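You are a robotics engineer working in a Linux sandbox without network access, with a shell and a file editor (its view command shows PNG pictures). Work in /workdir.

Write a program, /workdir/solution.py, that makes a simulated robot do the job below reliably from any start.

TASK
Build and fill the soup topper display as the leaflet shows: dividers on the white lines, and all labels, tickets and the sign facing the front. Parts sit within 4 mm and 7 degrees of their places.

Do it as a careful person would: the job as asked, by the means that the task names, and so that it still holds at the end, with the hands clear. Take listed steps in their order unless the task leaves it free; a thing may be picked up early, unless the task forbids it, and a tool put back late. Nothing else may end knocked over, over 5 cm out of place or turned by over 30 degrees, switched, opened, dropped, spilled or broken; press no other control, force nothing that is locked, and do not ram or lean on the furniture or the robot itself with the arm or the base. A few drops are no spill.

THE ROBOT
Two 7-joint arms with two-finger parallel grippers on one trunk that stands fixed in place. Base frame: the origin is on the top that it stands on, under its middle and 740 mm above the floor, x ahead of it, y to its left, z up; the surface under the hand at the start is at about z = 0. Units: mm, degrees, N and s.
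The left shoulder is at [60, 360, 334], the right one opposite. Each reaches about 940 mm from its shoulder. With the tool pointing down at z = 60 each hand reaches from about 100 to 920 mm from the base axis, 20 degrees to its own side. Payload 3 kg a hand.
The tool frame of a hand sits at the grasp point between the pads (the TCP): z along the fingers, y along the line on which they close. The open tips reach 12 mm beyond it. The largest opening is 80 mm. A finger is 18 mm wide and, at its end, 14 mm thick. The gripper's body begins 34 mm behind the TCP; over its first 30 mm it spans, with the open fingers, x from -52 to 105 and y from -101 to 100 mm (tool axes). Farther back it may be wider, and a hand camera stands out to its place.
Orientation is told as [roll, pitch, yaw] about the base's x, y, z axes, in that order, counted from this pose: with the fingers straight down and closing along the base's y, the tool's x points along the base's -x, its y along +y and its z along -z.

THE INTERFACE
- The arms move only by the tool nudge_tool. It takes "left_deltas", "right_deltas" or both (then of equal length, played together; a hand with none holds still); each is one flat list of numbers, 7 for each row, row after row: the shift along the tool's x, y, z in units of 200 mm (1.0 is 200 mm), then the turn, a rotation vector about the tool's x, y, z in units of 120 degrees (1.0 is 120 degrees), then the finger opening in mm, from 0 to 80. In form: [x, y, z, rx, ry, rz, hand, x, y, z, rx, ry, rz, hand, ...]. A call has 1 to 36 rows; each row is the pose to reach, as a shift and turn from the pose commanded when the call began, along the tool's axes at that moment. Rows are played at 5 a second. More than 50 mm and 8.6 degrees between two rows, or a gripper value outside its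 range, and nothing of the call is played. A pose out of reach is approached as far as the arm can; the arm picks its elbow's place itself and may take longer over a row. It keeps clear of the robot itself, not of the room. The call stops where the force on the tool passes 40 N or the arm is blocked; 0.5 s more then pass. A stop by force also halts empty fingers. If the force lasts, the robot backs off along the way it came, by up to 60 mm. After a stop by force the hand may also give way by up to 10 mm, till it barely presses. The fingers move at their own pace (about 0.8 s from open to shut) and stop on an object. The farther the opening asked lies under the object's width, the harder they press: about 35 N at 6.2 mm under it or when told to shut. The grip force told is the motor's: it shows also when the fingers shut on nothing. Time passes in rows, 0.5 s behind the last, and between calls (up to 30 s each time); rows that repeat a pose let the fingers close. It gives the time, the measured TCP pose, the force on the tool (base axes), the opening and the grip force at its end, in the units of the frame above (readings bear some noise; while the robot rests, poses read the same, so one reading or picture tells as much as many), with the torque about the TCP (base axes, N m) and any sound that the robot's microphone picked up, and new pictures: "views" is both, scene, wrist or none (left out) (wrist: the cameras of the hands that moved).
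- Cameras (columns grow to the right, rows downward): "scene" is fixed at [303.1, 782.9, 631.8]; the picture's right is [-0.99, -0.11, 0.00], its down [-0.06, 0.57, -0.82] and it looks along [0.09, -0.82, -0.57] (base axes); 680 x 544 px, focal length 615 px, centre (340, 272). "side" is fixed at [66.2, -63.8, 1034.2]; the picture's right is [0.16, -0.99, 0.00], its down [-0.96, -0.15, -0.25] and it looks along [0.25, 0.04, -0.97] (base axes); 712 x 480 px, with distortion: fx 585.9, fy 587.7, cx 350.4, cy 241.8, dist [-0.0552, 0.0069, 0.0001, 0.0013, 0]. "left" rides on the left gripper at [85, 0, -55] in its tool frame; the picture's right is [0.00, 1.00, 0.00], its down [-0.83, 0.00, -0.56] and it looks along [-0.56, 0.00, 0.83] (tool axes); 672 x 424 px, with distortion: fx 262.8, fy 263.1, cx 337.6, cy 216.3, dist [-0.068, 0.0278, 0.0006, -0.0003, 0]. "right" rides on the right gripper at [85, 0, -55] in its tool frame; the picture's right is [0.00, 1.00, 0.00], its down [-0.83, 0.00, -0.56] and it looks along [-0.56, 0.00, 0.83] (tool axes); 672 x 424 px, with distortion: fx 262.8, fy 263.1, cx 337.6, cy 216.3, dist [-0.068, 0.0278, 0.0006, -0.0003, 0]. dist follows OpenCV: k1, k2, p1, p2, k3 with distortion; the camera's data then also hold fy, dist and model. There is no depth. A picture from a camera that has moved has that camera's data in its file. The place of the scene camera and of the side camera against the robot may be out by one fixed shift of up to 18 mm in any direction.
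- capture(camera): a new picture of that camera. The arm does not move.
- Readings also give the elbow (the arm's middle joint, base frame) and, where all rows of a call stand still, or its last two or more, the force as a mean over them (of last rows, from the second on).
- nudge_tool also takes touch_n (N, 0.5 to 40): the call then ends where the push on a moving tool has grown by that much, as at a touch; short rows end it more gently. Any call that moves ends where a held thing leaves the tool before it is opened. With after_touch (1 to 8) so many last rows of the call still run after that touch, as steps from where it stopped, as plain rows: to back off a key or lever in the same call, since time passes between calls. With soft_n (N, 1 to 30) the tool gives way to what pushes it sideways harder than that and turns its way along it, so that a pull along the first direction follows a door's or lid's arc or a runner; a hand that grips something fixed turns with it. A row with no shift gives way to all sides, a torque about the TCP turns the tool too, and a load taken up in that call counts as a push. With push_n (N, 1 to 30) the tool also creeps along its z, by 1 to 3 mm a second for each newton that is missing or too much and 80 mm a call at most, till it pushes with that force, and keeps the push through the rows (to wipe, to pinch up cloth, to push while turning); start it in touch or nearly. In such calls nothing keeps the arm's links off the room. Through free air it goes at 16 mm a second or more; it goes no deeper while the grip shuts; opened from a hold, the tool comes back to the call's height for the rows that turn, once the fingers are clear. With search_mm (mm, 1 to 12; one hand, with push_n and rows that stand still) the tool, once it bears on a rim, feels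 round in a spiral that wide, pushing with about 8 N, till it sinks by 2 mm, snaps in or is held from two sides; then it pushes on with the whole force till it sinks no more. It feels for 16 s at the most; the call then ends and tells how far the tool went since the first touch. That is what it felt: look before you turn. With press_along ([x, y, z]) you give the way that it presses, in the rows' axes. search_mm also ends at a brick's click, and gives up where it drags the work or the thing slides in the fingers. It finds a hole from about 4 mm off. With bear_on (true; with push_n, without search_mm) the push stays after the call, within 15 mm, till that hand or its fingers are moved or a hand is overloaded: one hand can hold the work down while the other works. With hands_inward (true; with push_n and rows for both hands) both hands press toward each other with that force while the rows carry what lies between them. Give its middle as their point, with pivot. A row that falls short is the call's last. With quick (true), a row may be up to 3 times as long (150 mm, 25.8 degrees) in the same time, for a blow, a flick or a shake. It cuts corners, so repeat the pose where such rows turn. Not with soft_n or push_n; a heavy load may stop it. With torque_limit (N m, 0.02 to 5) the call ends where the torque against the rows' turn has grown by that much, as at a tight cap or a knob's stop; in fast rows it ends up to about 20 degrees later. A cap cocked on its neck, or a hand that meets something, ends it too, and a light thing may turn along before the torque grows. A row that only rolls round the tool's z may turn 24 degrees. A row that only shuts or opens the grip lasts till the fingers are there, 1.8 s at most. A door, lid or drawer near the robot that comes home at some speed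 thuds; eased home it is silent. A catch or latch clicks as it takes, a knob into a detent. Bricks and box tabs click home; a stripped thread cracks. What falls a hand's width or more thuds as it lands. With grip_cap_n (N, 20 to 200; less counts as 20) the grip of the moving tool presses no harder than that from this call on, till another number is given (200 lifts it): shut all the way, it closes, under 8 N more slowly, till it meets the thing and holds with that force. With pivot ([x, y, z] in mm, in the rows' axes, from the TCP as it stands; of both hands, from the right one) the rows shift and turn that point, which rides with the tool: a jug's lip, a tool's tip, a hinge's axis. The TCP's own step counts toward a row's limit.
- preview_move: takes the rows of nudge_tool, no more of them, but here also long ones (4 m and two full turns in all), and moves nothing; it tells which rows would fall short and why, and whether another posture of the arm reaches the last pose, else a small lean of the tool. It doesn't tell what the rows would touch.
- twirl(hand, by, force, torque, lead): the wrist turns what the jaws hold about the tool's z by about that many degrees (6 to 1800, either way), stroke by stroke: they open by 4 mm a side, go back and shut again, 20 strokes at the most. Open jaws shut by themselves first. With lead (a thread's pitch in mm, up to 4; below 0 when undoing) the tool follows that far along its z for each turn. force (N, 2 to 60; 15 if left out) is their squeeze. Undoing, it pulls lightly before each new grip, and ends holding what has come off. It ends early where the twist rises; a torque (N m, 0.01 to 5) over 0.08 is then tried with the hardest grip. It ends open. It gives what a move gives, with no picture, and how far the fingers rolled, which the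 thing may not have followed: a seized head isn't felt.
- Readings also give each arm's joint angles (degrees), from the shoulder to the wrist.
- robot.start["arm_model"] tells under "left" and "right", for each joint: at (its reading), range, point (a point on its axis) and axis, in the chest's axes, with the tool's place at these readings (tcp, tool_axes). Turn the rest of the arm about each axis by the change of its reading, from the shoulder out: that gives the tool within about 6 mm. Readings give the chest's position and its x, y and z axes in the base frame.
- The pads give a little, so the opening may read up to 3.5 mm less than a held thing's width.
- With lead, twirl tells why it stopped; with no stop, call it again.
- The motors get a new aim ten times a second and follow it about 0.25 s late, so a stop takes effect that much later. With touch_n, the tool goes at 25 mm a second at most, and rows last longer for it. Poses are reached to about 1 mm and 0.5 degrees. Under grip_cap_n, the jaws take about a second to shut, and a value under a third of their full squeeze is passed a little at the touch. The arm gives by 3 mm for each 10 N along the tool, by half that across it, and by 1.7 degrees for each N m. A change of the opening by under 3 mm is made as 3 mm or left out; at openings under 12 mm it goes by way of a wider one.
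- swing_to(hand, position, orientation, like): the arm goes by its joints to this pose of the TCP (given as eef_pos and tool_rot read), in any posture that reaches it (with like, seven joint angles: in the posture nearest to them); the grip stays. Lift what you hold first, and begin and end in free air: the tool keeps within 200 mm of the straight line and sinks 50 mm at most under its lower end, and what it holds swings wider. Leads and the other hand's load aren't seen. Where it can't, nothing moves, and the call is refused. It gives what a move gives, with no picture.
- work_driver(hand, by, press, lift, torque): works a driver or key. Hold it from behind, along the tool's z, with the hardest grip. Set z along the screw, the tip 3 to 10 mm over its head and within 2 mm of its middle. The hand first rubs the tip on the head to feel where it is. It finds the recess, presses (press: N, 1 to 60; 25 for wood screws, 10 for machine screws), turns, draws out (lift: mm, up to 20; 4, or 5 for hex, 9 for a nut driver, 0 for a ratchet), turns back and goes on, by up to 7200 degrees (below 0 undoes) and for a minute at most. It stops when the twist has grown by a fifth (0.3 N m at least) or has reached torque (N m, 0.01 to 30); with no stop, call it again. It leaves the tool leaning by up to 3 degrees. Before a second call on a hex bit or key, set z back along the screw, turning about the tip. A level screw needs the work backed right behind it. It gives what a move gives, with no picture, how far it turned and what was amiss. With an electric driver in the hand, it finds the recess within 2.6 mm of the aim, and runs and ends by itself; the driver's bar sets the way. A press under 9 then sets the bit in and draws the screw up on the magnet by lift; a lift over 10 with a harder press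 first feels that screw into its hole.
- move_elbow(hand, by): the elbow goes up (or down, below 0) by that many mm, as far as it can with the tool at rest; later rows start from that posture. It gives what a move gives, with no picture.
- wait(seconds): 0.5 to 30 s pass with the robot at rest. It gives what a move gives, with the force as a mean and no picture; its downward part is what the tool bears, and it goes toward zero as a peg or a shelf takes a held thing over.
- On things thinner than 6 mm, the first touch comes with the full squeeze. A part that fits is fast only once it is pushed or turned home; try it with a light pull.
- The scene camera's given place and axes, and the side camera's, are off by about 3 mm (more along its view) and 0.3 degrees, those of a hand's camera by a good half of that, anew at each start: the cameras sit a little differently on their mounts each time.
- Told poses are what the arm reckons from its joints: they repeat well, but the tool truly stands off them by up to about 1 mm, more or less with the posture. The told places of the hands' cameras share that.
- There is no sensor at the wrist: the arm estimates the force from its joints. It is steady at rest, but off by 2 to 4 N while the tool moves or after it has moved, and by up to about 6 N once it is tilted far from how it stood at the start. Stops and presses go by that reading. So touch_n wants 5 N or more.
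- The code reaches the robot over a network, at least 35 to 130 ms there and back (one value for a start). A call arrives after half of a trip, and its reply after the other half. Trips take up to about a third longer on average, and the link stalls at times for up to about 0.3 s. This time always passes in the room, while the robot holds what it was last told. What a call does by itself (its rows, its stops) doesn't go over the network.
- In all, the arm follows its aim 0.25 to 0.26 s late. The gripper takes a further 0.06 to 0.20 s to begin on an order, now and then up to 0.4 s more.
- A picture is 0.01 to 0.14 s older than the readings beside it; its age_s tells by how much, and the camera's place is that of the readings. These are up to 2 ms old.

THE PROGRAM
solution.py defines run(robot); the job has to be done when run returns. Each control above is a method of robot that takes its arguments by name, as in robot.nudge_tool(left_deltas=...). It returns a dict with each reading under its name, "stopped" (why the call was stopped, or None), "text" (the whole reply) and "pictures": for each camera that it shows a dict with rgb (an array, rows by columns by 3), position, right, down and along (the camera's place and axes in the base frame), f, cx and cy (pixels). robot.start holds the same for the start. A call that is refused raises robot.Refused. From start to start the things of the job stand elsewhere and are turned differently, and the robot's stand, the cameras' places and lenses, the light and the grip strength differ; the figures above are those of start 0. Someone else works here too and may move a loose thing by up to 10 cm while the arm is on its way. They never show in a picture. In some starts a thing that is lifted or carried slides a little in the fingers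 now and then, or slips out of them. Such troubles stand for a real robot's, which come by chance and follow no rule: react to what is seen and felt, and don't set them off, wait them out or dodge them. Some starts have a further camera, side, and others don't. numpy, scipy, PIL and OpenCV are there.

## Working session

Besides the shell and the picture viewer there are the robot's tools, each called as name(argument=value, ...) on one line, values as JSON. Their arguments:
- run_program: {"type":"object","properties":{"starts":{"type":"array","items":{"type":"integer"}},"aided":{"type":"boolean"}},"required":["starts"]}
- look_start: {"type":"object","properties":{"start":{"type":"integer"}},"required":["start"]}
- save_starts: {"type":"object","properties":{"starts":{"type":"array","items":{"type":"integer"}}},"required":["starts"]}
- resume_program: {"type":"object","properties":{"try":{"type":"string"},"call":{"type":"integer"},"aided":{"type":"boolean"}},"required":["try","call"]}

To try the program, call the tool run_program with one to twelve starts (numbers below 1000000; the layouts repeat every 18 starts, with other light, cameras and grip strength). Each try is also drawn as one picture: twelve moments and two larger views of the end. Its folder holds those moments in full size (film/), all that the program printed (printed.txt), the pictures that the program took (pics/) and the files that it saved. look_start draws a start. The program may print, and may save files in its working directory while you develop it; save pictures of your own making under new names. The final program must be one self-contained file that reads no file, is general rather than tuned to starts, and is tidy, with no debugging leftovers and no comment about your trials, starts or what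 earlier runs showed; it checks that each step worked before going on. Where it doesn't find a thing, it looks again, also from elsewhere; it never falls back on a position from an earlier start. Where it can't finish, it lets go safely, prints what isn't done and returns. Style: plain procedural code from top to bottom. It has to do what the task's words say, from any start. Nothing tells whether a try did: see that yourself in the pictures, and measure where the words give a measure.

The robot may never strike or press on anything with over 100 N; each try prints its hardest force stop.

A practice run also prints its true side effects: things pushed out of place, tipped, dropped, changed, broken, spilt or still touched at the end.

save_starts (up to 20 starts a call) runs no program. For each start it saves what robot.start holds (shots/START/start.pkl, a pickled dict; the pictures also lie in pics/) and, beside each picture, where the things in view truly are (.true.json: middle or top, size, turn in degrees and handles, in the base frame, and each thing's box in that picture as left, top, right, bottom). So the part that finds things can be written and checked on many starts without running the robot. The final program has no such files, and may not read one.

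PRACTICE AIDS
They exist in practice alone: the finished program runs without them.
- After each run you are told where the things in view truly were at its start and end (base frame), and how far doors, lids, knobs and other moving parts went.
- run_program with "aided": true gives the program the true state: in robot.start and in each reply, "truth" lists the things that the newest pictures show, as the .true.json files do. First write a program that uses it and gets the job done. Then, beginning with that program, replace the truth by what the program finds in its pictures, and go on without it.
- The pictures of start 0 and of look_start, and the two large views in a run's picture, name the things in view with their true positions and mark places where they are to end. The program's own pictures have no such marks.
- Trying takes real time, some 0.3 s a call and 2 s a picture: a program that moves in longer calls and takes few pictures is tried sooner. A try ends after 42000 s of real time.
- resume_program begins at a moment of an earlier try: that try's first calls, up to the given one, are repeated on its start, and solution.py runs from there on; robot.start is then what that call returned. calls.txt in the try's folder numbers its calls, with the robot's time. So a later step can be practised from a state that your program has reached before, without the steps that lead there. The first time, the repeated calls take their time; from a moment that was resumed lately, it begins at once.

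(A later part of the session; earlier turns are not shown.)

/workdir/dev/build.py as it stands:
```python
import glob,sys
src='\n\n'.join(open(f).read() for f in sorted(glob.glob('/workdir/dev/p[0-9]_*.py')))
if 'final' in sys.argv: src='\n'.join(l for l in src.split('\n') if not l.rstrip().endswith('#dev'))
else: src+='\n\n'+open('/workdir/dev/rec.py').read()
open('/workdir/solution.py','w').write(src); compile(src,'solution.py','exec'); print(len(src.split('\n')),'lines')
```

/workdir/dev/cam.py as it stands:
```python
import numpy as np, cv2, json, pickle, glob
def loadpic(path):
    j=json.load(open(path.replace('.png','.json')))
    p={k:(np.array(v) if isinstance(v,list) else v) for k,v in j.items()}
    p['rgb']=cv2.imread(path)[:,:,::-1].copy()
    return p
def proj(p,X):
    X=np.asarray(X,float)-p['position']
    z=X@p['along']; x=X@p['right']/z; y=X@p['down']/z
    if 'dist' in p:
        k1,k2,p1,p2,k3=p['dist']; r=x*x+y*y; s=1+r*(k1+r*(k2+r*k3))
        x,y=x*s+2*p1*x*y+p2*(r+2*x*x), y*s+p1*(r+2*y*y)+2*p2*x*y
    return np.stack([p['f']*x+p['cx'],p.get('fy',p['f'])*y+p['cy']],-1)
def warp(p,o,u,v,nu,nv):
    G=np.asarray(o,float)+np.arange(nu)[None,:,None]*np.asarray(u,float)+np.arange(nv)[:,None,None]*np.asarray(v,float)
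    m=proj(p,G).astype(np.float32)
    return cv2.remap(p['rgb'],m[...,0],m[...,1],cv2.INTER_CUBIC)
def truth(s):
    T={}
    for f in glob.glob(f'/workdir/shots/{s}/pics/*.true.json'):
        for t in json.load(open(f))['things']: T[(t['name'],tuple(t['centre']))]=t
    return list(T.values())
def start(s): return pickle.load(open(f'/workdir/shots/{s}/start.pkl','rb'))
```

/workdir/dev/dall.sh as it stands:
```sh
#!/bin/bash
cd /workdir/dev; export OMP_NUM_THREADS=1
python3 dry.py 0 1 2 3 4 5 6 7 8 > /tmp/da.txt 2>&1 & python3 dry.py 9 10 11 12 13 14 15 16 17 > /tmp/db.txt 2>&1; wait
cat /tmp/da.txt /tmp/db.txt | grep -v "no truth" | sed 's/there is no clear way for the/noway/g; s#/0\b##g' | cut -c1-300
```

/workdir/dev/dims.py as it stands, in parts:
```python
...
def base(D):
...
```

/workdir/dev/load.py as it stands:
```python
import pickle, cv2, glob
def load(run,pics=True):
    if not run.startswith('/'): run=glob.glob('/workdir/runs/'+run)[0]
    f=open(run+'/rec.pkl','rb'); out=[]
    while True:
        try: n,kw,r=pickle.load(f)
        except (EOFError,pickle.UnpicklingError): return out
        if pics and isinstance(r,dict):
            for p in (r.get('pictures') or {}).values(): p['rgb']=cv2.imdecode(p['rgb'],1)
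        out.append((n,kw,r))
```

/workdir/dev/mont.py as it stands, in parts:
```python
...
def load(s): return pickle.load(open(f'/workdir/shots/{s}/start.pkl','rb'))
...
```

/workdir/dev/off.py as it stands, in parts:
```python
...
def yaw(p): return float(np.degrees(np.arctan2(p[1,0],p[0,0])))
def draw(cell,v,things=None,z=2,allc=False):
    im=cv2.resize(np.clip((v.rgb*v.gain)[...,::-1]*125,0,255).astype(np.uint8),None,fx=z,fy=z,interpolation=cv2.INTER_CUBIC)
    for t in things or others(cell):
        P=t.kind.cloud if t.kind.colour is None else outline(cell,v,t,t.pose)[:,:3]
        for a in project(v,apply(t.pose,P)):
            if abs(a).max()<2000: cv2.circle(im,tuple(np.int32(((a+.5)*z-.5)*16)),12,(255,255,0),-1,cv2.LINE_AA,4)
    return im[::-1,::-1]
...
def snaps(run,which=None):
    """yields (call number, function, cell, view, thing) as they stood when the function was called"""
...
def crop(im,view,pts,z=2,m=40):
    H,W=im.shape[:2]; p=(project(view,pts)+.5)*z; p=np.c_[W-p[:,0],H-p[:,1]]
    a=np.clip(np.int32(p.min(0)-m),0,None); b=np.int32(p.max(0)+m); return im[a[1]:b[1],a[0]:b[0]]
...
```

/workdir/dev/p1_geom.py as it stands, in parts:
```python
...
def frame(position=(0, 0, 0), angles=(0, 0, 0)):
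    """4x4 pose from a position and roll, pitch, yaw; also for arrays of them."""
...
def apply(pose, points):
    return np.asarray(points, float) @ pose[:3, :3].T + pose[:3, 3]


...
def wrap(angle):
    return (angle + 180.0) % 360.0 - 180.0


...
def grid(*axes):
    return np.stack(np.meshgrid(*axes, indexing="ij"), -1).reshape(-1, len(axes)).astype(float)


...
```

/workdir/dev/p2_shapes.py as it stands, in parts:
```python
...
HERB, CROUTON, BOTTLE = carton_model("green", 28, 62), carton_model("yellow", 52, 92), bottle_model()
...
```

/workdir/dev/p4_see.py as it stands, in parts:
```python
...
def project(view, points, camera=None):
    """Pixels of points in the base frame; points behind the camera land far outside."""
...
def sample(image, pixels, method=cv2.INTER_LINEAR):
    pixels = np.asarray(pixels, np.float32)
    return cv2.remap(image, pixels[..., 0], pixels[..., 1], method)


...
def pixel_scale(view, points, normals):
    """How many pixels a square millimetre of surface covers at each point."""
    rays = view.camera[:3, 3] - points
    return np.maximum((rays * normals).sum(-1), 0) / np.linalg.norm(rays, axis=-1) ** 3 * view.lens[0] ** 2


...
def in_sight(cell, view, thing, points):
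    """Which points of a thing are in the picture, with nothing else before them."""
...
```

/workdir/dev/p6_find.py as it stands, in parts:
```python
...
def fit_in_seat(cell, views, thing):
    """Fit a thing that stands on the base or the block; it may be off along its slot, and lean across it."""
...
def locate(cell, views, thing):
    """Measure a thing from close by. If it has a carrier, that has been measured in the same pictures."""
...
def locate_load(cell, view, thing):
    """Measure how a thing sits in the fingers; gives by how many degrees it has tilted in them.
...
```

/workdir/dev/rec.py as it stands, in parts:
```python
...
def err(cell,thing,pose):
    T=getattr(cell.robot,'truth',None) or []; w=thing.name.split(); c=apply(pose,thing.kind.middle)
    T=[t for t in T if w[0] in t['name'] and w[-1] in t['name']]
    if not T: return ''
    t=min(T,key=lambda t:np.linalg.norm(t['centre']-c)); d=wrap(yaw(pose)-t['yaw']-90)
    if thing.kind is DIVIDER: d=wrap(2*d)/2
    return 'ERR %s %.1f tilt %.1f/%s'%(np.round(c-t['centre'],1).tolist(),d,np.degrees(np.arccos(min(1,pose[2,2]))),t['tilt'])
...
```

```bash
cd /workdir && cat dev/p6_find.py
```

```text
# ---------------------------------------------------------------- finding the things

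SURVEY = {"left": [(430, 280, 400, 0, 30, 0), (420, 190, 380, 0, 10, -90)],
          "right": [(430, -280, 400, 0, 30, 0), (420, -200, 380, 0, 15, 90), (490, -220, 355, 0, 10, 160)]}
SECOND_SURVEY = {"left": [(480, 200, 420, 0, 20, -140), (430, 120, 420, 0, 35, -30)],
                 "right": [(430, -120, 420, 0, 35, 30), (430, -300, 400, 0, 20, -70)]}


def bench(cell):
    """Least and most x and y of the bench that the base stands on."""
    x, y = cell.bench_middle
    return (max(x + FRONT_EDGE, 0), x + BACK_WALL), (y + RIGHT_WALL, y + LEFT_EDGE)


def around(cell, point, reach):
    return [(max(low, middle - reach), min(high, middle + reach)) for middle, (low, high) in zip(point, bench(cell))]


def first_look(cell, stations):
    """Pictures from high above, taken before anything is known of the bench."""
    views = []
    for hand in SIDE:
        for station in stations[hand]:
            if move(cell, hand, [np.array(station, float)]):
                views.append(look(cell, hand))
        move(cell, hand, [np.array([450, 340 * SIDE[hand], 420, 0, 0, 0], float)])
        calibrate(cell, hand, [view for view in views if view.hand == hand])
    return views


def calibrate(cell, hand, views):
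    """Find how the hand's camera truly sits, from where its pictures show the finger pads."""
    found = []
    for view in views:
        pads = new_thing("pads", Record(edges=pad_edges(view.opening), solids=[]))
        bare = Record(**{**vars(view), "fingers": [], "camera": view.told})
        pose, support = fit(cell, [bare], pads, view.tool, (3, 3, 4, 0.01, 0.01, 0.3), view.told, (14, 7, 3, 2, 1.5))
        change = np.linalg.inv(view.told) @ view.tool @ np.linalg.inv(pose) @ view.told
        log("  pads", hand, np.round(vec(change), 2).tolist(), "%.2f" % support)  #dev
        if support > 0.4:
            found.append(np.r_[change[:3, 3], Rotation.from_matrix(change[:3, :3]).as_rotvec(degrees=True)])
    if found:
        cell.correction[hand] = frame(*np.median(found, 0).reshape(2, 3))
    for view in views:
        view.camera = view.told @ cell.correction[hand]


def fit_base(cell, views, guess, spread=STANDING):
    pose, support = fit(cell, views, cell.base, guess, spread, reaches=(3, 2, 1.5))
    if support < 0.55:
        known, cell.base.pose = cell.base.pose, None
        rough = fit(cell, views, new_thing("plate", PLATE), guess, STANDING, reaches=(14, 9, 5, 3))[0]
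        cell.base.pose = known
        return max((pose, support), fit(cell, views, cell.base, rough, spread, reaches=(3, 2, 1.5)),
                   key=lambda pair: pair[1])
    return pose, support


def find_base(cell, views):
    plate = new_thing("plate", PLATE)
    rough = search(cell, views, plate, ((120, 700), (-400, 400)), count=3)
    if rough is None or colour_match(cell, views, plate, rough)[0] < 0.6:
        return None
    turns = [rough @ frame(angles=(0, 0, turn)) for turn in (0, 90, 180, 270)]
    return level(max((fit_base(cell, views, turn) for turn in turns), key=lambda pair: pair[1])[0])


def find_block(cell, views):
    rough = search(cell, views, cell.block, bench(cell), count=2)
    if rough is None or colour_match(cell, views, cell.block, rough)[0] < 0.6:
        return None
    pose = level(fit(cell, views, cell.block, rough, STANDING, reaches=(10, 6, 4, 2.5, 2))[0])
    ways = pose @ FLIPS[:2]
    if cell.block.last_pose is not None:
        return min(ways, key=lambda way: gap(way, cell.block.last_pose)[1])
    sign = new_thing("sign", SIGN)
    return max(ways, key=lambda way: colour_match(cell, views, sign, way @ STAND)[0])


def find_leaflet(cell, views):
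    rough = search(cell, views, cell.leaflet, bench(cell), count=3)
    if rough is None or colour_match(cell, views, cell.leaflet, rough)[0] < 0.6:
        return None
    return level(fit(cell, views, cell.leaflet, rough, STANDING, reaches=(20, 14, 8, 4, 3))[0])


def find_furniture(cell, views):
    """Look in the pictures for the base, the leaflet and the block; True if none is lost any more."""
    for thing, finder in ((cell.base, find_base), (cell.leaflet, find_leaflet), (cell.block, find_block)):
        if thing.pose is None:
            pose = finder(cell, views)
            if pose is None:
                return False
            put(cell, thing, pose)
            log("  found", thing.name, pose[:3, 3], yaw(pose))  #dev
        if cell.bench_middle is None:
            cell.bench_middle = cell.base.pose[:2, 3].copy()
    return True


def stock_block(cell, views):
    """Note the parts that stand in the block's holders; the tickets are told by their colours."""
    parts = [(new_thing("divider", DIVIDER), place) for place in RAILS] + [(new_thing("sign", SIGN), STAND)]
    tickets = [new_thing(colour + " ticket", kind) for colour, kind in TICKETS.items()]
    matches = [[colour_match(cell, views, ticket, cell.block.pose @ holder)[0] for holder in HOLDERS]
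               for ticket in tickets]
    parts += [(tickets[i], HOLDERS[j]) for i, j in zip(*linear_sum_assignment(matches, maximize=True))]
    log("  tickets", np.round(matches, 2).tolist())  #dev
    for thing, place in parts:
        thing.on, thing.place = cell.block, place
        put(cell, thing, cell.block.pose @ place)
        cell.things.append(thing)


def find_standing(cell, views, thing):
    """Look in the pictures for a product that stands somewhere on the bench."""
    pose = search(cell, views, thing, bench(cell), count=3)
    match, seen = (0, 0) if pose is None else colour_match(cell, views, thing, pose)
    if match > 0.65 and seen > 80:
        thing.views = list(views)
        put(cell, thing, level(fit(cell, views, thing, pose, STANDING, reaches=(3, 2, 2))[0]))
        log("  found", thing.name, pose[:3, 3], yaw(pose), "match %.2f" % match, int(seen), err(cell, thing, thing.pose))  #dev


def take_stock(cell):
    """Find everything at the start; False if the base, the leaflet or the block is not to be seen."""
    views = []
    for stations in (SURVEY, SECOND_SURVEY):
        views += first_look(cell, stations)
        if find_furniture(cell, views):
            if not any(thing.on is cell.block for thing in cell.things):
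                stock_block(cell, views)
            for thing in cell.things:
                if thing.pose is None:
                    find_standing(cell, views, thing)
            if all(thing.pose is not None for thing in cell.things):
                break
    return cell.block.pose is not None


def view_from(cell, target, bearing):
    """A close picture of a point by the working hand, which looks along the bearing; or None."""
    hand = cell.working
    for pitch, nearest in ((-12, 250), (10, 250), (35, 290)):
        turned = frame(angles=(0, pitch, bearing)) @ DOWN
        camera = turned @ cell.mount[hand]
        distance = max(nearest, (safe_height(cell) + camera[2, 3] - target[2]) / -camera[2, 2])
        tool = frame(target - apply(camera, (0, 0, distance))) @ turned
        if strain(cell, hand, tool) < np.inf and hand_room(cell, obstacles(cell), hand, tool, 80).min() > 10:
            with suppress(NoWay):
                travel(cell, hand, station_of(cell, hand, tool))
                return look(cell, hand)
    return None


def look_around(cell, target, bearings, count):
    """Pictures of a point from the first few bearings that can be reached, by either hand."""
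    views = {}
    for hand in (cell.working, OTHER[cell.working]):
        for bearing in bearings:
            if len(views) < count and bearing not in views:
                take_over(cell, hand)
                view = view_from(cell, target, bearing)
                if view is not None:
                    views[bearing] = view
    return list(views.values())


def survey(cell):
    """Pictures of the whole bench."""
    views = []
    for hand in SIDE:
        take_over(cell, hand)
        for station in SURVEY[hand] + SECOND_SURVEY[hand]:
            with suppress(NoWay):
                travel(cell, hand, station)
                views.append(look(cell, hand))
    return views


def sunk(cell, thing, pose):
    """How deep a thing at that pose would be in the bench or in other things."""
    cloud = apply(pose, thing.kind.cloud)
    depths = [box_distance(apply(np.linalg.inv(other.pose), cloud), other.kind.bounds).min()
              for other in others(cell, thing, cell.leaflet) if other.kind.colour]
    return max(0, -cloud[:, 2].min(), -min(depths, default=0))


def find_anyhow(cell, views, thing, region):
    """The pose, standing, lying or leaning, that explains the pictures best; or None."""
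    kind, heart, scene, found = thing.kind, frame(thing.kind.heart), obstacles(cell, thing), []
    guesses = [pose for pose in [*map(seat_pose, fixed_seats(cell, thing)), thing.last_pose]
               if pose is not None and colour_match(cell, views, thing, pose)[0] > 0.4]
    for rough in search_all_ways(cell, views, thing, region, guesses):
        guesses += flips_of(kind, rough)
    for guess in guesses:
        pose, support = fit(cell, views, thing, guess, (6, 6, 6, 8, 8, 8), guess @ heart, (8, 5, 3, 2, 1.5, 1.5))
        match, seen = colour_match(cell, views, thing, pose)
        score = support + match * min(1, seen / 300) - 4 * print_misfit(cell, views, thing, pose) + 0.02 * pose[2, 2]
        score -= 0.08 * max(0, sunk(cell, thing, pose) - 3) + 0.03 * max(0, load_room(scene, kind, pose) - 5)
        log("    might be", apply(pose, kind.middle), "up", pose[2, :3], "support %.2f match %.2f %d print %.3f sunk %d score %.2f" % (support, match, seen, print_misfit(cell, views, thing, pose), sunk(cell, thing, pose), score), err(cell, thing, pose))  #dev
        if score > 0.9 and support > 0.35:
            found.append(Record(pose=pose, cost=-score - 0.3 * np.log(match * seen + 1)))
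    if found and kind in TICKETS.values():  # which end is up shows only in the lettering
        return min(flips_of(kind, best_first(found)[0].pose),
                   key=lambda way: print_misfit(cell, views, thing, way) - 2e-5 * way[2, 2])
    return best_first(found)[0].pose if found else None


def find_nearby(cell, thing, target):
    """Look for a lost part or product from close by; True if it is found."""
    for _ in range(3):
        views = look_around(cell, np.r_[target[:2], thing.kind.size.max() / 3], (0, 100, -100, 180, 50, -50, 140, -140), 4)
        if not views:
            return False
        for carrier in (cell.base, cell.block):
            if np.linalg.norm((carrier.pose[:3, 3] - target)[:2]) < 180:
                locate_carrier(cell, views, carrier)
        pose = find_anyhow(cell, views, thing, around(cell, target, 190))
        if pose is None:
            check_around(cell, views)
            return False
        target, looked_at = apply(pose, thing.kind.heart), target
        if np.linalg.norm((target - looked_at)[:2]) < 60:
            break
    if thing.kind is DIVIDER:  # it looks the same every way round
        pose = min(flips_of(DIVIDER, pose), key=lambda way: (not is_upright(way), sum(gap(way, thing.last_pose))))
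    put(cell, thing, settled(thing.kind, pose))
    thing.views = views
    check_around(cell, views, thing)
    for carrier in (cell.base, cell.block):
        place = np.linalg.inv(carrier.pose) @ straightened(pose)
        if is_upright(pose) and place[2, 3] > 5 and (np.abs(place[:2, 3]) < carrier.kind.size[:2] / 2).all():
            thing.on, thing.place = carrier, place
    log("  refound", thing.name, apply(pose, thing.kind.middle), "up", pose[2, :3], thing.on and thing.on.name, err(cell, thing, pose))  #dev
    return True


def places_to_look(cell, thing):
    """Where a lost thing may be: first where it was, then wherever its colour shows on the whole bench."""
    if thing.last_pose is not None:
        yield apply(thing.last_pose, thing.kind.heart)
    places = []
    for rough in search_all_ways(cell, survey(cell), thing, bench(cell), []):
        place = apply(rough, thing.kind.heart)
        if all(np.linalg.norm(place - other) > 80 for other in places):
            places.append(place)
            yield place


def find_lost(cell):
    """Find again whatever is lost."""
    lost = [thing for thing in cell.things if thing.pose is None]
    if lost:
        draw_up(cell)
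    if any(not thing.kind.grips for thing in lost) and not find_furniture(cell, survey(cell)):
        raise Setback("the base or the block is not to be seen")
    for thing in lost:
        if thing.pose is None and not any(find_nearby(cell, thing, place) for place in places_to_look(cell, thing)):
            raise Setback("the " + thing.name + " is not to be seen")
    if any(thing.pose is None for thing in cell.things):
        raise Setback("more things have moved")


def check_around(cell, views, *but):
    """Notice products on the bench that are no longer where they were; True if all are."""
    moved = []
    for thing in others(cell, *but):
        if is_product(thing) and thing.on is None and thing.hand is None:
            match, seen = colour_match(cell, views, thing, thing.pose)
            if match < 0.5 and seen > 300:
                log("  not there any more:", thing.name, thing.pose[:3, 3], round(match, 2), int(seen))  #dev
                moved.append(thing)
    for thing in moved:
        lose(thing)
    return not moved


def fit_in_seat(cell, views, thing):
    """Fit a thing that stands on the base or the block; it may be off along its slot, and lean across it."""
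    guess, spread = thing.on.pose @ thing.place, (0.7, 1.5, 0.7, 0.5, 3, 1.5)
    if thing.kind is DIVIDER:
        spread = (10, 0.7, 0.7, 2.5, 1, 0.7)
    elif is_product(thing):
        spread = (4, 3, 0.7, 0.7, 0.7, 10)
    found = [fit(cell, views, thing, guess, spread, guess, (8, 5, 3, 2, 1.5))]
    if found[0][1] < 0.75:
        axes = [np.linspace(-2.5, 2.5, 15) * size if size > 1 else [0] for size in spread]
        found += [fit(cell, views, thing, guess, spread, guess, (3, 2, 1.5), start)
                  for view in views for start in best_shifts(cell, view, thing, guess, axes)]
    if found[0][1] < 0.85 and thing.kind is DIVIDER:  # one end may rest on a tooth
        for tilted in guess @ frame((0, 0, 8.2), [(0, 9.2, 0), (0, -9.2, 0)]):
            found.append(fit(cell, views, thing, tilted, (4, 1.5, 1.5, 2.5, 2, 1.5), tilted, (8, 5, 3, 2, 1.5)))
    return max(found, key=lambda pair: pair[1] - 0.005 * sum(gap(pair[0], guess)))


def locate_carrier(cell, views, carrier):
    """Measure the base or the block, which may have been pushed; gives its pose."""
    guess = level(carrier.pose)
    if carrier is cell.base:
        pose, support = fit_base(cell, views, guess, (10, 10, 0.5, 0.1, 0.1, 5))
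    else:
        pose, support = fit(cell, views, carrier, guess, (10, 10, 0.3, 0.03, 0.03, 5))
    log("   ", carrier.name, pose[:3, 3], round(yaw(pose), 2), "support", "%.2f swell %.2f" % (support, fit.swell))  #dev
    if support < 0.4:
        carrier.pose = None
        raise Setback("the " + carrier.name + " is not where it was")
    put(cell, carrier, pose)
    return pose


def locate(cell, views, thing):
    """Measure a thing from close by. If it has a carrier, that has been measured in the same pictures."""
    if thing.on is not None:
        pose, support = fit_in_seat(cell, views, thing)
        if not is_upright(pose):
            thing.on, thing.place = None, None
    elif is_upright(thing.pose) and is_product(thing):
        if colour_match(cell, views, thing, thing.pose)[0] < 0.5:
            thing.views = []
        thing.views = thing.views[-8:] + views
        images = votes(cell, thing.views, thing, apply(thing.pose, thing.kind.middle))
        guess = best_turn(thing.views, images, thing.kind, level(thing.pose))[1]
        pose, support = fit(cell, views, thing, guess, (25, 25, 0.05, 0.03, 0.03, 20))
    elif colour_match(cell, views, thing, thing.pose)[1] < 150:  # it shows too little of its colour to be measured
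        return
    else:
        pose, support = fit(cell, views, thing, thing.pose, (3, 3, 0.5, 1, 1, 3), frame(apply(thing.pose, thing.kind.heart)))
        pose = settled(thing.kind, pose)
    if thing.kind is BOTTLE:
        pose = turned_to_label(cell, views if thing.on else thing.views or views, thing, pose)
    match, seen = colour_match(cell, views, thing, pose)
    log("   ", thing.name, pose[:3, 3], yaw(pose), "support %.2f match %.2f %d" % (support, match, seen), err(cell, thing, pose))  #dev
    if support < 0.4 or (is_product(thing) and match < 0.4 and seen > 300):
        lose(thing)
        raise Setback("the " + thing.name + " is not where it was")
    put(cell, thing, pose)


def look_at(cell, hand, thing):
    """Take a picture from where the hand is, and measure a thing in it; False if something else has moved."""
    view = look(cell, hand)
    unchanged = check_around(cell, [view], thing)
    if thing.on is not None:
        locate_carrier(cell, [view], thing.on)
    locate(cell, [view], thing)
    return unchanged


def missing_edges(cell, views, thing):
    """How many of the edge points that a thing should show are not where they are expected."""
    support = fit(cell, views, thing, thing.pose, (0.3,) * 6, thing.pose, (1.5, 1.5))[1]
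    return (1 - support) * sum(len(outline(cell, view, thing, thing.pose)) for view in views)


def inspect(cell):
    """Measure all that stands on the base, from its front right and its front left."""
    views = look_around(cell, apply(cell.base.pose, (0, 0, 45)), (40, -40, 20, -20, 65, -65), 2)
    poses = [locate_carrier(cell, [view], cell.base) for view in views]
    check_around(cell, views)
    for view, pose in zip(views, poses):
        view.camera = cell.base.pose @ np.linalg.inv(pose) @ view.camera
    for thing in others(cell):
        if views and thing.on is cell.base and (thing.kind is BOTTLE or missing_edges(cell, views, thing) > 12):
            locate(cell, views, thing)


def likeliest_slide(cell, views, thing):
    """The shift and turn of a held thing between the fingers that explains the pictures best; None if next to none.

    The edges that run from finger to finger tell most, and a slide is most likely straight down."""
    moves = grid(np.arange(-8, 9), [0], np.arange(-10, 19), [0], np.arange(-14, 15), [0])
    still, up = (np.abs(moves) <= 1).all(1), views[0].tool[2, :3]
    down = np.maximum(-moves[:, :3] @ up, 0)
    aside = np.linalg.norm(moves[:, :3] + np.outer(down, up), axis=1)
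    scores = -(0.22 + 0.012 * down + 0.12 * aside + 0.03 * np.abs(moves[:, 4])) * ~still
    for view in views:
        edges = outline(cell, view, thing, view.tool @ thing.in_tool)
        ends = np.abs(edges[:, 3:6] @ thing.in_tool[1, :3]) > 0.7
        if ends.any():
            places = apply(thing.in_tool, edges[ends, :3])[:, ::2]
            weights = np.full(len(edges), 1.5 / max(1, np.sum(~ends)))
            weights[ends] = 1 / (cdist(places, places) < 3).sum(1)
            scores += edge_scores(view, edges, view.tool @ thing.in_tool, view.tool, moves) @ weights / len(views)
    best = np.argmax(scores)
    log("    held", thing.name, len(views), err(cell, thing, view.tool @ thing.in_tool), *[] if still[best] else ["SLID", moves[best, ::2]])  #dev
    return None if still[best] else frame(moves[best, :3], moves[best, 3:])


def locate_load(cell, view, thing):
    """Measure how a thing sits in the fingers; gives by how many degrees it has tilted in them.

    If it seems to have slid, a second picture shows it against another background."""
    if thing.kind is BOTTLE:
        pose = view.tool @ thing.in_tool
        fitted = fit(cell, [view], thing, pose, (0.5, 0.5, 0.5, 0.3, 0.3, 0.01), pose, (4, 3, 2, 1.5))[0]
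        change = np.linalg.inv(pose) @ turned_to_label(cell, [view], thing, fitted)
        thing.in_tool = thing.in_tool @ frame(angles=(0, 0, heading(change)))
    hand, slide = thing.hand, likeliest_slide(cell, [view], thing)
    here = tool_now(cell, hand)
    for aside in (18, -18) if slide is not None else ():
        there = raised(here @ frame((0, aside, 0)), 10)
        scene, opening, load = surroundings(cell, hand)
        if room_at(cell, scene, hand, station_of(cell, hand, there), opening, load) > 5:
            go(cell, hand, there, step=10)
            slide = likeliest_slide(cell, [view, look(cell, hand)], thing)
            go(cell, hand, here, step=10)
            break
    slide = np.eye(4) if slide is None else slide
    thing.in_tool = slide @ thing.in_tool
    put(cell, thing, tool_now(cell, hand) @ thing.in_tool)
    return gap(slide, np.eye(4))[1]
```

```bash
cd /workdir && grep -n "LABEL" dev/p*.py; cat dev/rec.py | head -70; ls -la runs/*/rec.pkl | awk '{print $5,$9}' | tail -30
```

```text
dev/p2_shapes.py:17:LABEL = 66.3  # how far a bottle's label reaches round to either side of its front
dev/p2_shapes.py:125:        return not (16 < centre[2] < 63 and normal[0] < -np.cos(np.radians(LABEL)))
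dev/p4_see.py:252:    scores = (np.abs(wrap(turns - turns[:, None])) < LABEL) @ pale - 0.03 * np.abs(wrap(turns - known))
# development only: records every call of a try
import pickle as _pickle, time as _time
class _Rec:
    def __init__(s, robot):
        s._r=robot; s.start=robot.start; s.Refused=robot.Refused; s._f=open('rec.pkl','wb'); s.n=0; s.truth=robot.start.get('truth'); s._put('start',{},robot.start)
    def _put(s,name,kw,r):
        if isinstance(r,dict) and r.get('pictures'):
            r=dict(r); r['pictures']={k:{**p,'rgb':cv2.imencode('.png',p['rgb'],[cv2.IMWRITE_PNG_COMPRESSION,1])[1]} for k,p in r['pictures'].items()}
        _pickle.dump((name,kw,r),s._f); s._f.flush()
    def __getattr__(s,name):
        def call(**kw):
            try: r=getattr(s._r,name)(**kw)
            except s.Refused as e:
                s._put(name,kw,'refused: '+str(e)); log('REFUSED',name,str(e)[:200]); raise
            s.n+=1
            if r.get('truth'): s.truth=r['truth']
            s._put(name,kw,r)
            if r.get('stopped'): log('   stop:',r['stopped'][:150])
            for l in r['text'].split('\n'):
                if name!='preview_move' and ('reach' in l or 'hear' in l or 'sound' in l.lower()): log('   text:',l[:200])
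            return r
        return call
_log=[None,None]
def log(*a):
    if _log[0] is None: _log[0]=open('log.txt','w')
    a=[np.round(x,1).tolist() if isinstance(x,(np.ndarray,float)) else x for x in a]
    print('[%d]'%(_log[1].n if _log[1] else 0),*a,file=_log[0],flush=True)
_run=run
def run(robot):
    import traceback
    _log[1]=_Rec(robot); t=_time.process_time()
    try: _run(_log[1])
    except Exception:
        log(traceback.format_exc()); print(traceback.format_exc()[-400:])
    log('cpu',_time.process_time()-t)
def yaw(p): return float(np.degrees(np.arctan2(p[1,0],p[0,0])))
def vec(T): return np.r_[T[:3,3],Rotation.from_matrix(T[:3,:3]).as_rotvec(degrees=True)]
def err(cell,thing,pose):
    T=getattr(cell.robot,'truth',None) or []; w=thing.name.split(); c=apply(pose,thing.kind.middle)
    T=[t for t in T if w[0] in t['name'] and w[-1] in t['name']]
    if not T: return ''
    t=min(T,key=lambda t:np.linalg.norm(t['centre']-c)); d=wrap(yaw(pose)-t['yaw']-90)
    if thing.kind is DIVIDER: d=wrap(2*d)/2
    return 'ERR %s %.1f tilt %.1f/%s'%(np.round(c-t['centre'],1).tolist(),d,np.degrees(np.arccos(min(1,pose[2,2]))),t['tilt'])
def _snap(name):
    f=globals()[name]
    def g(cell,views,thing,*a,**k):
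        view=views[-1] if isinstance(views,list) else views
        ix=lambda t:None if t is None else [o is t for o in cell.things].index(True)
        st=dict(things=[(t.name,t.pose,ix(t.on),t.place,t.hand,t.in_tool,t.grip and dict(vars(t.grip)),{q:getattr(t,q) for q in ('last_pose',) if hasattr(t,q)}) for t in cell.things],thing=ix(thing),
                correction=dict(cell.correction),grey=dict(cell.grey),hand=view.hand,bench=cell.bench_middle,args=(a,k),views=[(v.number,v.camera) for v in (views if isinstance(views,list) else [views])])
        _log[1]._put('snap:'+name,st,None)
        return f(cell,views,thing,*a,**k)
    globals()[name]=g
for _n in ('locate','locate_load','find_anyhow'): _snap(_n)
_look=look
def look(cell,hand):
    v=_look(cell,hand); v.number=_log[1].n; return v
7506976 runs/010_start9/rec.pkl
12941458 runs/011_start8/rec.pkl
10498517 runs/012_start0/rec.pkl
32585678 runs/012_start12/rec.pkl
30416939 runs/012_start7/rec.pkl
35332933 runs/012_start8/rec.pkl
34903902 runs/012_start9/rec.pkl
1823187 runs/014_start7/rec.pkl
9429246 runs/015_start9/rec.pkl
36921545 runs/016_start10/rec.pkl
5513935 runs/016_start13/rec.pkl
15196770 runs/016_start3/rec.pkl
30159519 runs/016_start6/rec.pkl
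29030362 runs/017_start10/rec.pkl
11744341 runs/017_start3/rec.pkl
39009360 runs/018_start10/rec.pkl
30565220 runs/018_start14/rec.pkl
35380125 runs/018_start3/rec.pkl
2809579 runs/019_start14/rec.pkl
2691144 runs/019_start15/rec.pkl
3050886 runs/019_start17/rec.pkl
2925775 runs/019_start3/rec.pkl
40801196 runs/020_start3/rec.pkl
40682984 runs/022_start19/rec.pkl
39991740 runs/022_start23/rec.pkl
37163272 runs/023_start28/rec.pkl
18199494 runs/024_start36/rec.pkl
7339520 runs/025_start32/rec.pkl
39978167 runs/025_start54/rec.pkl
40210010 runs/026_start47/rec.pkl
```

```bash
cd /workdir/dev && cat > t69.py <<'E'
from off import *
import off
for run in sys.argv[1:]:
    for n,name,cell,view,thing in snaps(run):
        if thing.kind is not BOTTLE or name=='find_anyhow': continue
        views=cell.views or [view]
        try:
            if name=='locate':
                y0=yaw(thing.pose); t=time.time(); locate(cell,views,thing); print(run,n,name,thing.on and thing.on.name,'%.1f -> %.1f'%(y0,yaw(thing.pose)),'base %.1f'%yaw(cell.base.pose),err(cell,thing,thing.pose),'%.1fs'%(time.time()-t))
            else:
                y0=yaw(view.tool@thing.in_tool); locate_load(cell,view,thing); print(run,n,name,'%.1f -> %.1f'%(y0,yaw(view.tool@thing.in_tool)),err(cell,thing,view.tool@thing.in_tool))
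        except Exception as e: print(run,n,name,'EXC',repr(e))
E
OMP_NUM_THREADS=1 python3 t69.py 022_start19 026_start47 020_start3 018_start14 2>&1 | cut -c1-150
```

```text
022_start19 359 locate None -107.6 -> -114.3 base -0.2 ERR [0.6, 0.7, -0.0] 0.7 tilt 0.0/0 0.2s
022_start19 366 locate_load -0.6 -> -1.6 ERR [-1.4, 1.0, -0.2] 1.4 tilt 0.3/1
022_start19 368 locate_load 0.2 -> 0.2 ERR [-0.8, 0.5, -0.6] 1.2 tilt 0.5/0
022_start19 370 locate_load 0.1 -> 0.1 ERR [-0.9, 0.7, 0.2] 2.1 tilt 0.2/1
022_start19 375 locate base -0.2 -> -1.6 base -0.2 ERR [-1.0, 0.4, -2.0] 0.4 tilt 0.3/0 0.2s
022_start19 381 locate base 0.5 -> -3.0 base -0.2 ERR [-0.2, 0.0, -2.3] -1.0 tilt 0.7/0 0.4s
022_start19 388 locate None -16.8 -> -23.2 base -0.2 ERR [0.4, -0.7, -0.0] -1.2 tilt 0.0/0 0.1s
022_start19 396 locate_load -0.1 -> 0.9 ERR [1.1, -0.6, 0.1] -1.1 tilt 0.2/1
022_start19 398 locate_load -0.2 -> 1.8 ERR [0.5, -1.0, 0.2] -1.2 tilt 0.4/1
022_start19 404 locate base -0.2 -> 0.0 base -0.2 ERR [0.5, -0.2, -0.5] -3.0 tilt 0.2/0 0.2s
022_start19 411 locate base -1.2 -> -2.1 base -0.3 ERR [1.4, -0.5, -0.8] -0.1 tilt 1.1/0 0.6s
022_start19 411 locate base -6.0 -> 2.5 base -0.3 ERR [1.5, -0.5, -1.2] -0.5 tilt 1.2/0 0.6s
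022_start19 415 locate base 5.0 -> 43.5 base -0.2 ERR [0.7, 0.1, -0.9] 40.5 tilt 0.5/0 0.2s
022_start19 423 locate_load 0.0 -> -4.0 ERR [0.7, 0.2, -0.7] 0.0 tilt 0.2/0
022_start19 425 locate_load -0.2 -> 0.8 ERR [0.3, 0.3, -0.4] -1.2 tilt 0.5/0
022_start19 431 locate base -0.1 -> 2.7 base -0.1 ERR [1.2, 0.4, -1.1] 0.7 tilt 0.2/0 0.2s
022_start19 437 locate base -1.2 -> -2.4 base -0.3 ERR [1.4, -0.5, -0.8] -0.4 tilt 0.9/0 0.4s
022_start19 437 locate base 2.2 -> 2.4 base -0.3 ERR [2.5, -0.5, -1.3] 0.4 tilt 1.0/0 0.4s
022_start19 469 locate base -1.4 -> -2.7 base -0.3 ERR [1.2, -0.5, -1.0] -0.7 tilt 0.7/0 0.4s
022_start19 469 locate base 3.8 -> 2.2 base -0.3 ERR [2.3, -0.6, -1.3] 0.2 tilt 1.1/0 0.5s
026_start47 431 locate None -75.1 -> -77.0 base -0.1 ERR [-0.6, 0.6, -0.0] -0.0 tilt 0.0/0 0.1s
026_start47 440 locate_load -0.5 -> -0.5 ERR [-0.3, -0.2, -0.3] -1.5 tilt 0.6/1
026_start47 445 locate base -0.1 -> 0.1 base -0.1 ERR [-0.4, -0.8, -0.8] -0.9 tilt 0.4/0 0.1s
026_start47 453 locate base -6.0 -> -0.0 base -0.2 ERR [1.1, -1.3, -0.8] -1.0 tilt 1.2/0 0.4s
026_start47 461 locate None 46.3 -> 47.1 base -0.2 ERR [0.0, -0.0, -0.0] -0.9 tilt 0.0/0 0.1s
026_start47 468 locate_load -0.2 -> -0.2 ERR [-0.2, -0.5, 0.2] -1.2 tilt 0.5/0
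026_start47 474 locate base -0.2 -> -0.2 base -0.2 ERR [0.9, -0.2, -1.0] -0.2 tilt 0.4/0 0.2s
026_start47 480 locate base -4.3 -> -0.4 base -0.2 ERR [1.7, -0.7, -1.5] -0.4 tilt 1.2/0 0.5s
026_start47 480 locate base -0.1 -> 1.2 base -0.2 ERR [0.8, -0.9, -1.2] 0.2 tilt 1.0/0 0.4s
026_start47 513 locate base 0.6 -> 0.6 base -0.3 ERR [1.8, -0.9, -1.2] 0.6 tilt 1.2/0 0.5s
026_start47 513 locate base 1.2 -> 0.5 base -0.3 ERR [1.1, -1.5, -1.0] -0.5 tilt 0.8/0 0.4s
```

```bash
cd /workdir && python3 dev/build.py && cp solution.py dev/old/v029.py && dev/dall.sh | cut -c1-170
```

```text
2558 lines
0 Rdiv Rdiv Rdiv Ldiv Ryel Rgre Rred Rher Rher Lcro Lcro Lchi Rchi Rsig 13s
1 Rdiv/10 Rdiv Rdiv Ldiv/10 SLIDEl[20, 0] Ryel Rgre/10 Rred Rher Rcro>aside Rher/10 Rcro Rcro Rchi Rchi/10 Rsig 19s
2 Rdiv Rdiv Rcro>aside Rdiv Rdiv SLIDEr[20, -15] Ryel Rgre Rred Rher Lher Lcro Lcro Rchi Rchi/30 Lsig 24s
3 Rdiv/10 Rdiv Rdiv Rdiv SLIDEr[90, 0]/12 Lcro>aside Ryel Rgre Rred SLIDEr[-90, 0]/12 Rher Rher/30 Rcro Rcro Rchi Rchi Rsig 17s
4 Rdiv/10 Rdiv Rdiv Rdiv SLIDEr[60, 0]/11 Ryel/-10 Rgre Rchi>aside Rred SLIDEr[-60, 0]/11 Rher Rher Rcro Lcro Lchi Lchi Lsig 25s
5 Rdiv Rdiv Rdiv Rdiv Ryel Rgre/20 Rred Lher Lchi>aside Lher Lcro Rcro/10 Rchi Lchi/10 Lsig 16s
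6 Rdiv Rdiv Rdiv/10 Rdiv/10 Ryel Rgre Rred Rher Rchi>aside Rher/30 Rcro Lcro/10 Rchi Rchi/20 Rsig 35s
7 Rdiv Rdiv Rdiv Rdiv Ryel Rcro>aside Rgre/10 Rred Rher Lher Lcro Lcro Lchi Lchi/20 Lsig 15s
8 Rdiv/20 Rdiv Rdiv Rdiv SLIDEr[40, 0] Ryel Rgre/10 Rred SLIDEr[-40, 0] Rher Rher Rcro Lcro Lchi Lchi Lsig 16s
9 Rdiv Rdiv Rdiv Ldiv/10 Ryel Rgre Rred Rher Rher Rcro Rcro Rchi Lchi Lsig 10s
10 Rdiv Rdiv Rdiv Rdiv SLIDEr[20, -14]/12 Ryel Rgre/10 Rred Rher Rher/20 Rcro Rcro/20 Rchi Lchi/10 Lsig 15s
11 Rdiv Rdiv Rdiv Rcro>aside Rdiv SLIDEr[30, -30]/11 Ryel Rgre/10 Rred SLIDEr[-30, 30]/11 Rher Lher Lcro Rcro Rchi Rchi/10 Rsig 16s
12 Rdiv/10 Rdiv Rdiv Rdiv Ryel Rgre Rred Rher Rher Rcro Lcro Rchi Rchi/10 Rsig 14s
13 Rdiv Rdiv Rdiv Rdiv SLIDEr[40, -30]/11 Ryel/10 Rgre/10 Rred SLIDEr[-40, 30]/11 Lher Lher Lcro Rcro Lchi Lchi/10 Lsig 13s
14 Rdiv/10 Rdiv Rdiv Rdiv SLIDEr[109, 0] Ryel/-10 Rgre Rred SLIDEr[-109, 0] Rher Rchi>aside Lher Lcro Rcro Rchi Lchi Lsig 18s
   (out of reach left [202 -96 182] (14, [124, 6, -49, 137, -8, 44, 119]) )
15 Rdiv/10 Rdiv Rdiv Rdiv/10 SLIDEr[100, 15]/11 Ryel/10 Lcro>aside/30 Rgre/10 Rred SLIDEr[-100, -15]/11 Rher Lher Lcro Lcro SETBACK(noway left hand) SETBACK(noway left ha
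16 Rdiv Rdiv Rdiv Rdiv Ryel Rgre/10 Rred Lher Lher Lcro Rcro Rchi Lchi Lsig 12s
17 Rdiv/10 Rdiv Rdiv Rdiv SLIDEr[60, -30] Rchi>aside Ryel Rgre/10 Rred SLIDEr[-59, 30] Rher Lher Lcro Rcro/20 Rchi Rchi/10 Rsig 17s
```

```bash
cd /workdir/dev && cat > t70.py <<'E'
from off import *
np.set_printoptions(linewidth=200,suppress=True)
for n,name,cell,view,thing in snaps('022_start19'):
    if n==415 and name=='locate':
        views=cell.views; pose,_=fit_in_seat(cell,views,thing)
        turns = np.arange(-180.0, 180)
        normals = -(pose @ frame(angles=np.outer(turns, (0, 0, 1))))[:, :3, 0]
        points= apply(pose, grid([0], [0], range(47, 59, 2)))[:, None] + 20 * normals
        red, green, _ = cv2.split(sample(view.rgb * view.gain, project(view, points)))
        seen = in_sight(cell, view, thing, points.reshape(-1, 3)).reshape(red.shape)
        print(yaw(pose)); print(np.round(np.c_[turns,(green/(red+.01)).mean(0),pixel_scale(view,points,normals).mean(0),seen.mean(0)][::12].T,2))
        im=draw(cell,view,[thing],z=4); cv2.imwrite('/workdir/view/a.png',crop(im,view,apply(pose,thing.kind.cloud),4,120))
E
python3 t70.py
```

```text
6.5473007510901535
[[-180.   -168.   -156.   -144.   -132.   -120.   -108.    -96.    -84.    -72.    -60.    -48.    -36.    -24.    -12.      0.     12.     24.     36.     48.     60.     72.     84.     96.
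   108.    120.    132.    144.    156.    168.  ]
 [   0.84    0.96    0.97    0.96    0.95    0.96    0.96    0.78    0.34    0.31    0.36    0.46    0.6     0.81    0.84    0.84    0.86    0.83    0.88    0.87    0.79    0.76    0.77    0.78
     0.67    0.65    0.7     0.6     0.51    0.43]
 [   0.      0.      0.      0.      0.      0.      0.      0.      0.      0.      0.      0.      0.      0.07    0.19    0.29    0.38    0.43    0.46    0.46    0.43    0.37    0.28    0.18
     0.06    0.      0.      0.      0.      0.  ]
 [   1.      1.      1.      1.      1.      1.      1.      1.      1.      1.      1.      1.      1.      1.      1.      1.      1.      1.      1.      1.      1.      0.67    0.5     0.83
     1.      1.      1.      1.      1.      1.  ]]
```

View /workdir/view/a.png

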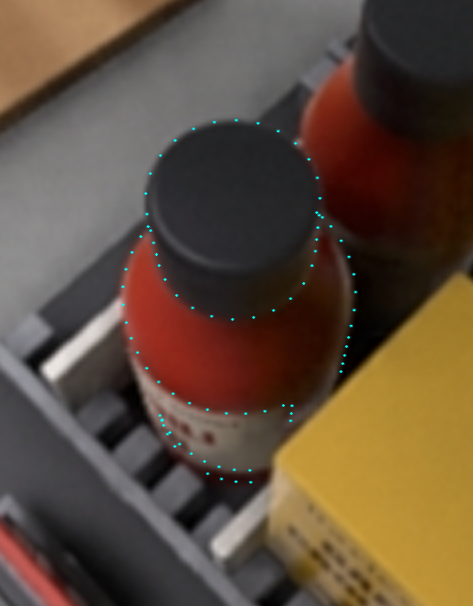

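```bash
cd /workdir/dev && cat > t70.py <<'E'
from off import *
np.set_printoptions(linewidth=220,suppress=True)
for run,ns in (('022_start19',(415,411,375,404)),('026_start47',(480,474,513))):
  for n,name,cell,view,thing in snaps(run):
    if n in ns and name=='locate' and thing.kind is BOTTLE:
      views=cell.views; pose,_=fit_in_seat(cell,views,thing)
      for view in views:
        turns = np.arange(-180.0, 180)
        normals = -(pose @ frame(angles=np.outer(turns, (0, 0, 1))))[:, :3, 0]
        points= apply(pose, grid([0], [0], range(47, 59, 2)))[:, None] + 20 * normals
        red, green, blue = cv2.split(sample(view.rgb * view.gain, project(view, points)))
        seen = in_sight(cell, view, thing, points.reshape(-1, 3)).reshape(red.shape)
        w=pixel_scale(view,points,normals).mean(0)*seen.mean(0)
        A=np.c_[turns,100*red.mean(0),100*green.mean(0),100*blue.mean(0),100*w][::14]; A=A[A[:,4]>3]
        print(run,n,round(yaw(pose)),' '.join('%d:%d,%d,%d(%d)'%tuple(a) for a in A))
E
python3 t70.py; cat t68.py | head -50
```

```text
022_start19 375 -1 -124:89,50,47(13) -110:106,51,46(30) -96:105,42,35(45) -82:109,37,29(57) -68:111,66,58(63) -54:138,131,120(65) -40:128,119,109(61) -26:109,93,84(51) -12:101,85,75(38) 2:100,85,75(21) 16:87,74,68(3)
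022_start19 404 -5 2:109,93,86(16) 16:100,84,76(35) 30:89,78,69(52)
022_start19 411 -2 
022_start19 411 -2 -96:89,46,42(14) -82:105,40,33(38) -68:111,67,59(60) -54:131,121,112(80) -40:112,101,93(93)
022_start19 411 3 -26:135,121,113(10) -12:122,105,96(31) 2:112,94,86(52) 16:109,95,87(70) 30:87,76,66(83)
022_start19 411 3 -110:96,50,43(9) -96:115,48,42(35) -82:117,36,27(61) -68:126,74,64(83) -54:153,144,133(99) -40:140,128,118(107) -26:125,106,97(107) -12:115,97,89(97) 2:112,97,88(81) 16:103,89,80(58) 30:101,90,80(33) 44:97,86,77(6)
022_start19 415 7 -26:120,95,89(5) -12:127,108,100(19) 2:114,97,89(30) 16:110,99,90(39) 30:94,83,73(45) 44:68,60,50(46) 58:56,46,38(43) 72:57,45,39(24) 86:50,40,31(13) 100:49,38,31(13)
026_start47 474 -4 2:112,96,90(19) 16:98,82,75(37) 30:88,75,66(52) 44:77,69,60(63)
026_start47 480 1 -26:135,121,113(6) -12:124,107,99(27) 2:112,93,86(48) 16:110,96,88(66) 30:92,82,73(80) 44:72,65,57(88)
026_start47 480 1 -110:97,55,50(5) -96:115,53,48(31) -82:114,37,29(56) -68:121,71,61(78) -54:149,139,127(95) -40:139,126,116(105) -26:123,102,93(106) -12:113,93,85(98) 2:106,90,83(83) 16:98,84,76(62) 30:87,77,68(37) 44:84,75,68(11)
026_start47 480 1 
026_start47 480 1 -96:99,51,48(20) -82:105,35,29(43) -68:107,60,52(64) -54:130,120,110(82) -40:103,92,84(94)
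026_start47 513 1 -26:138,124,116(6) -12:125,107,99(27) 2:111,92,84(47) 16:112,98,90(65) 30:96,84,75(80) 44:76,67,57(88)
026_start47 513 1 -110:96,53,49(6) -96:116,54,48(32) -82:115,37,29(57) -68:119,66,57(79) -54:147,137,126(96) -40:133,121,110(106) -26:124,104,94(106) -12:107,87,79(99) 2:106,90,82(83) 16:86,74,66(62) 30:79,70,62(37) 44:79,71,64(11)
026_start47 513 0 
026_start47 513 0 -96:106,53,48(19) -82:106,35,27(42) -68:114,68,59(64) -54:131,120,110(82) -40:100,88,80(94)
import pickle,numpy as np,collections,sys
from scipy.ndimage import gaussian_filter1d as G
U=pickle.load(open('/workdir/dev/unrolled.pkl','rb')); wrap=lambda a:(a+180)%360-180
turns=np.arange(-180,180.); th=np.arange(360.)
def est(S,z0,z1,mid,soft,lam):
    tot=0
    for c,w in S:
        c,w=np.float32(c[75-z1:75-z0]),np.float32(w[75-z1:75-z0]); tot=tot+(np.clip((c[...,1]/(c[...,0]+.01)-mid)/soft,-1,1)*w).mean(0)
    on=np.clip(66.8-np.abs(wrap(th[None]-180-turns[:,None])),0,1)
    return turns[np.argmax(on@tot-lam*np.abs(turns))]
for p in [(46,58,.7,.15,.02),(46,58,.65,.25,.02),(46,58,.65,.25,.05),(20,58,.65,.25,.02),(20,58,.6,.3,.02),(40,58,.65,.3,.02)]:
    E=collections.defaultdict(list)
    for run,n,k,pitch,S in U: E[k+('' if pitch<25 else '%d'%pitch)].append(int(est(S,*p)))
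    print(p); 
    for k in sorted(E): print('   ',k,' '.join(map(str,sorted(E[k]))))
```

```bash
cd /workdir/dev && cat > t68.py <<'E'
import pickle,numpy as np,collections,sys
U=pickle.load(open('/workdir/dev/unrolled.pkl','rb')); wrap=lambda a:(a+180)%360-180
turns=np.arange(-180,180.); th=np.arange(360.)
def est(S,z0,z1,mid,soft,lam,g0,g1):
    tot=0
    for c,w in S:
        c,w=np.float32(c[75-z1:75-z0]),np.float32(w[75-z1:75-z0]); tot=tot+(np.clip((c[...,1]/(c[...,0]+.01)-mid)/soft,-1,np.clip((c[...,1]-g0)/g1,0,1))*w).mean(0)
    on=np.clip(66.8-np.abs(wrap(th[None]-180-turns[:,None])),0,1)
    return turns[np.argmax(on@tot-lam*np.abs(turns))]
for p in [(46,58,.67,.2,.03,-1,1),(46,58,.67,.2,.03,.45,.3),(46,58,.67,.2,.03,.4,.4),(46,58,.67,.2,.03,.35,.4)]:
    E=collections.defaultdict(list)
    for run,n,k,pitch,S in U: E[k+('' if pitch<25 else '%d'%pitch)].append(int(est(S,*p)))
    print(p); 
    for k in sorted(E): print('   ',k,dict(sorted(collections.Counter(E[k]).items())))
E
python3 t68.py
```

```text
(46, 58, 0.67, 0.2, 0.03, -1, 1)
    bench {-1: 2, 0: 17, 1: 1}
    bench40 {0: 1}
    held {-2: 1, -1: 13, 0: 15, 1: 9}
    held40 {0: 2}
    seat1 {-1: 1, 0: 18, 1: 3, 40: 1}
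    seat140 {0: 1}
    seat2 {-1: 11, 0: 18}
(46, 58, 0.67, 0.2, 0.03, 0.45, 0.3)
    bench {-1: 2, 0: 17, 1: 1}
    bench40 {0: 1}
    held {-2: 1, -1: 14, 0: 14, 1: 9}
    held40 {0: 2}
    seat1 {-1: 1, 0: 20, 1: 2}
    seat140 {0: 1}
    seat2 {-1: 11, 0: 18}
(46, 58, 0.67, 0.2, 0.03, 0.4, 0.4)
    bench {-1: 2, 0: 17, 1: 1}
    bench40 {0: 1}
    held {-2: 1, -1: 14, 0: 14, 1: 9}
    held40 {0: 2}
    seat1 {-1: 1, 0: 19, 1: 2, 8: 1}
    seat140 {0: 1}
    seat2 {-1: 11, 0: 18}
(46, 58, 0.67, 0.2, 0.03, 0.35, 0.4)
    bench {-1: 2, 0: 17, 1: 1}
    bench40 {0: 1}
    held {-2: 1, -1: 13, 0: 15, 1: 9}
    held40 {0: 2}
    seat1 {-1: 1, 0: 19, 1: 2, 10: 1}
    seat140 {0: 1}
    seat2 {-1: 11, 0: 18}
```

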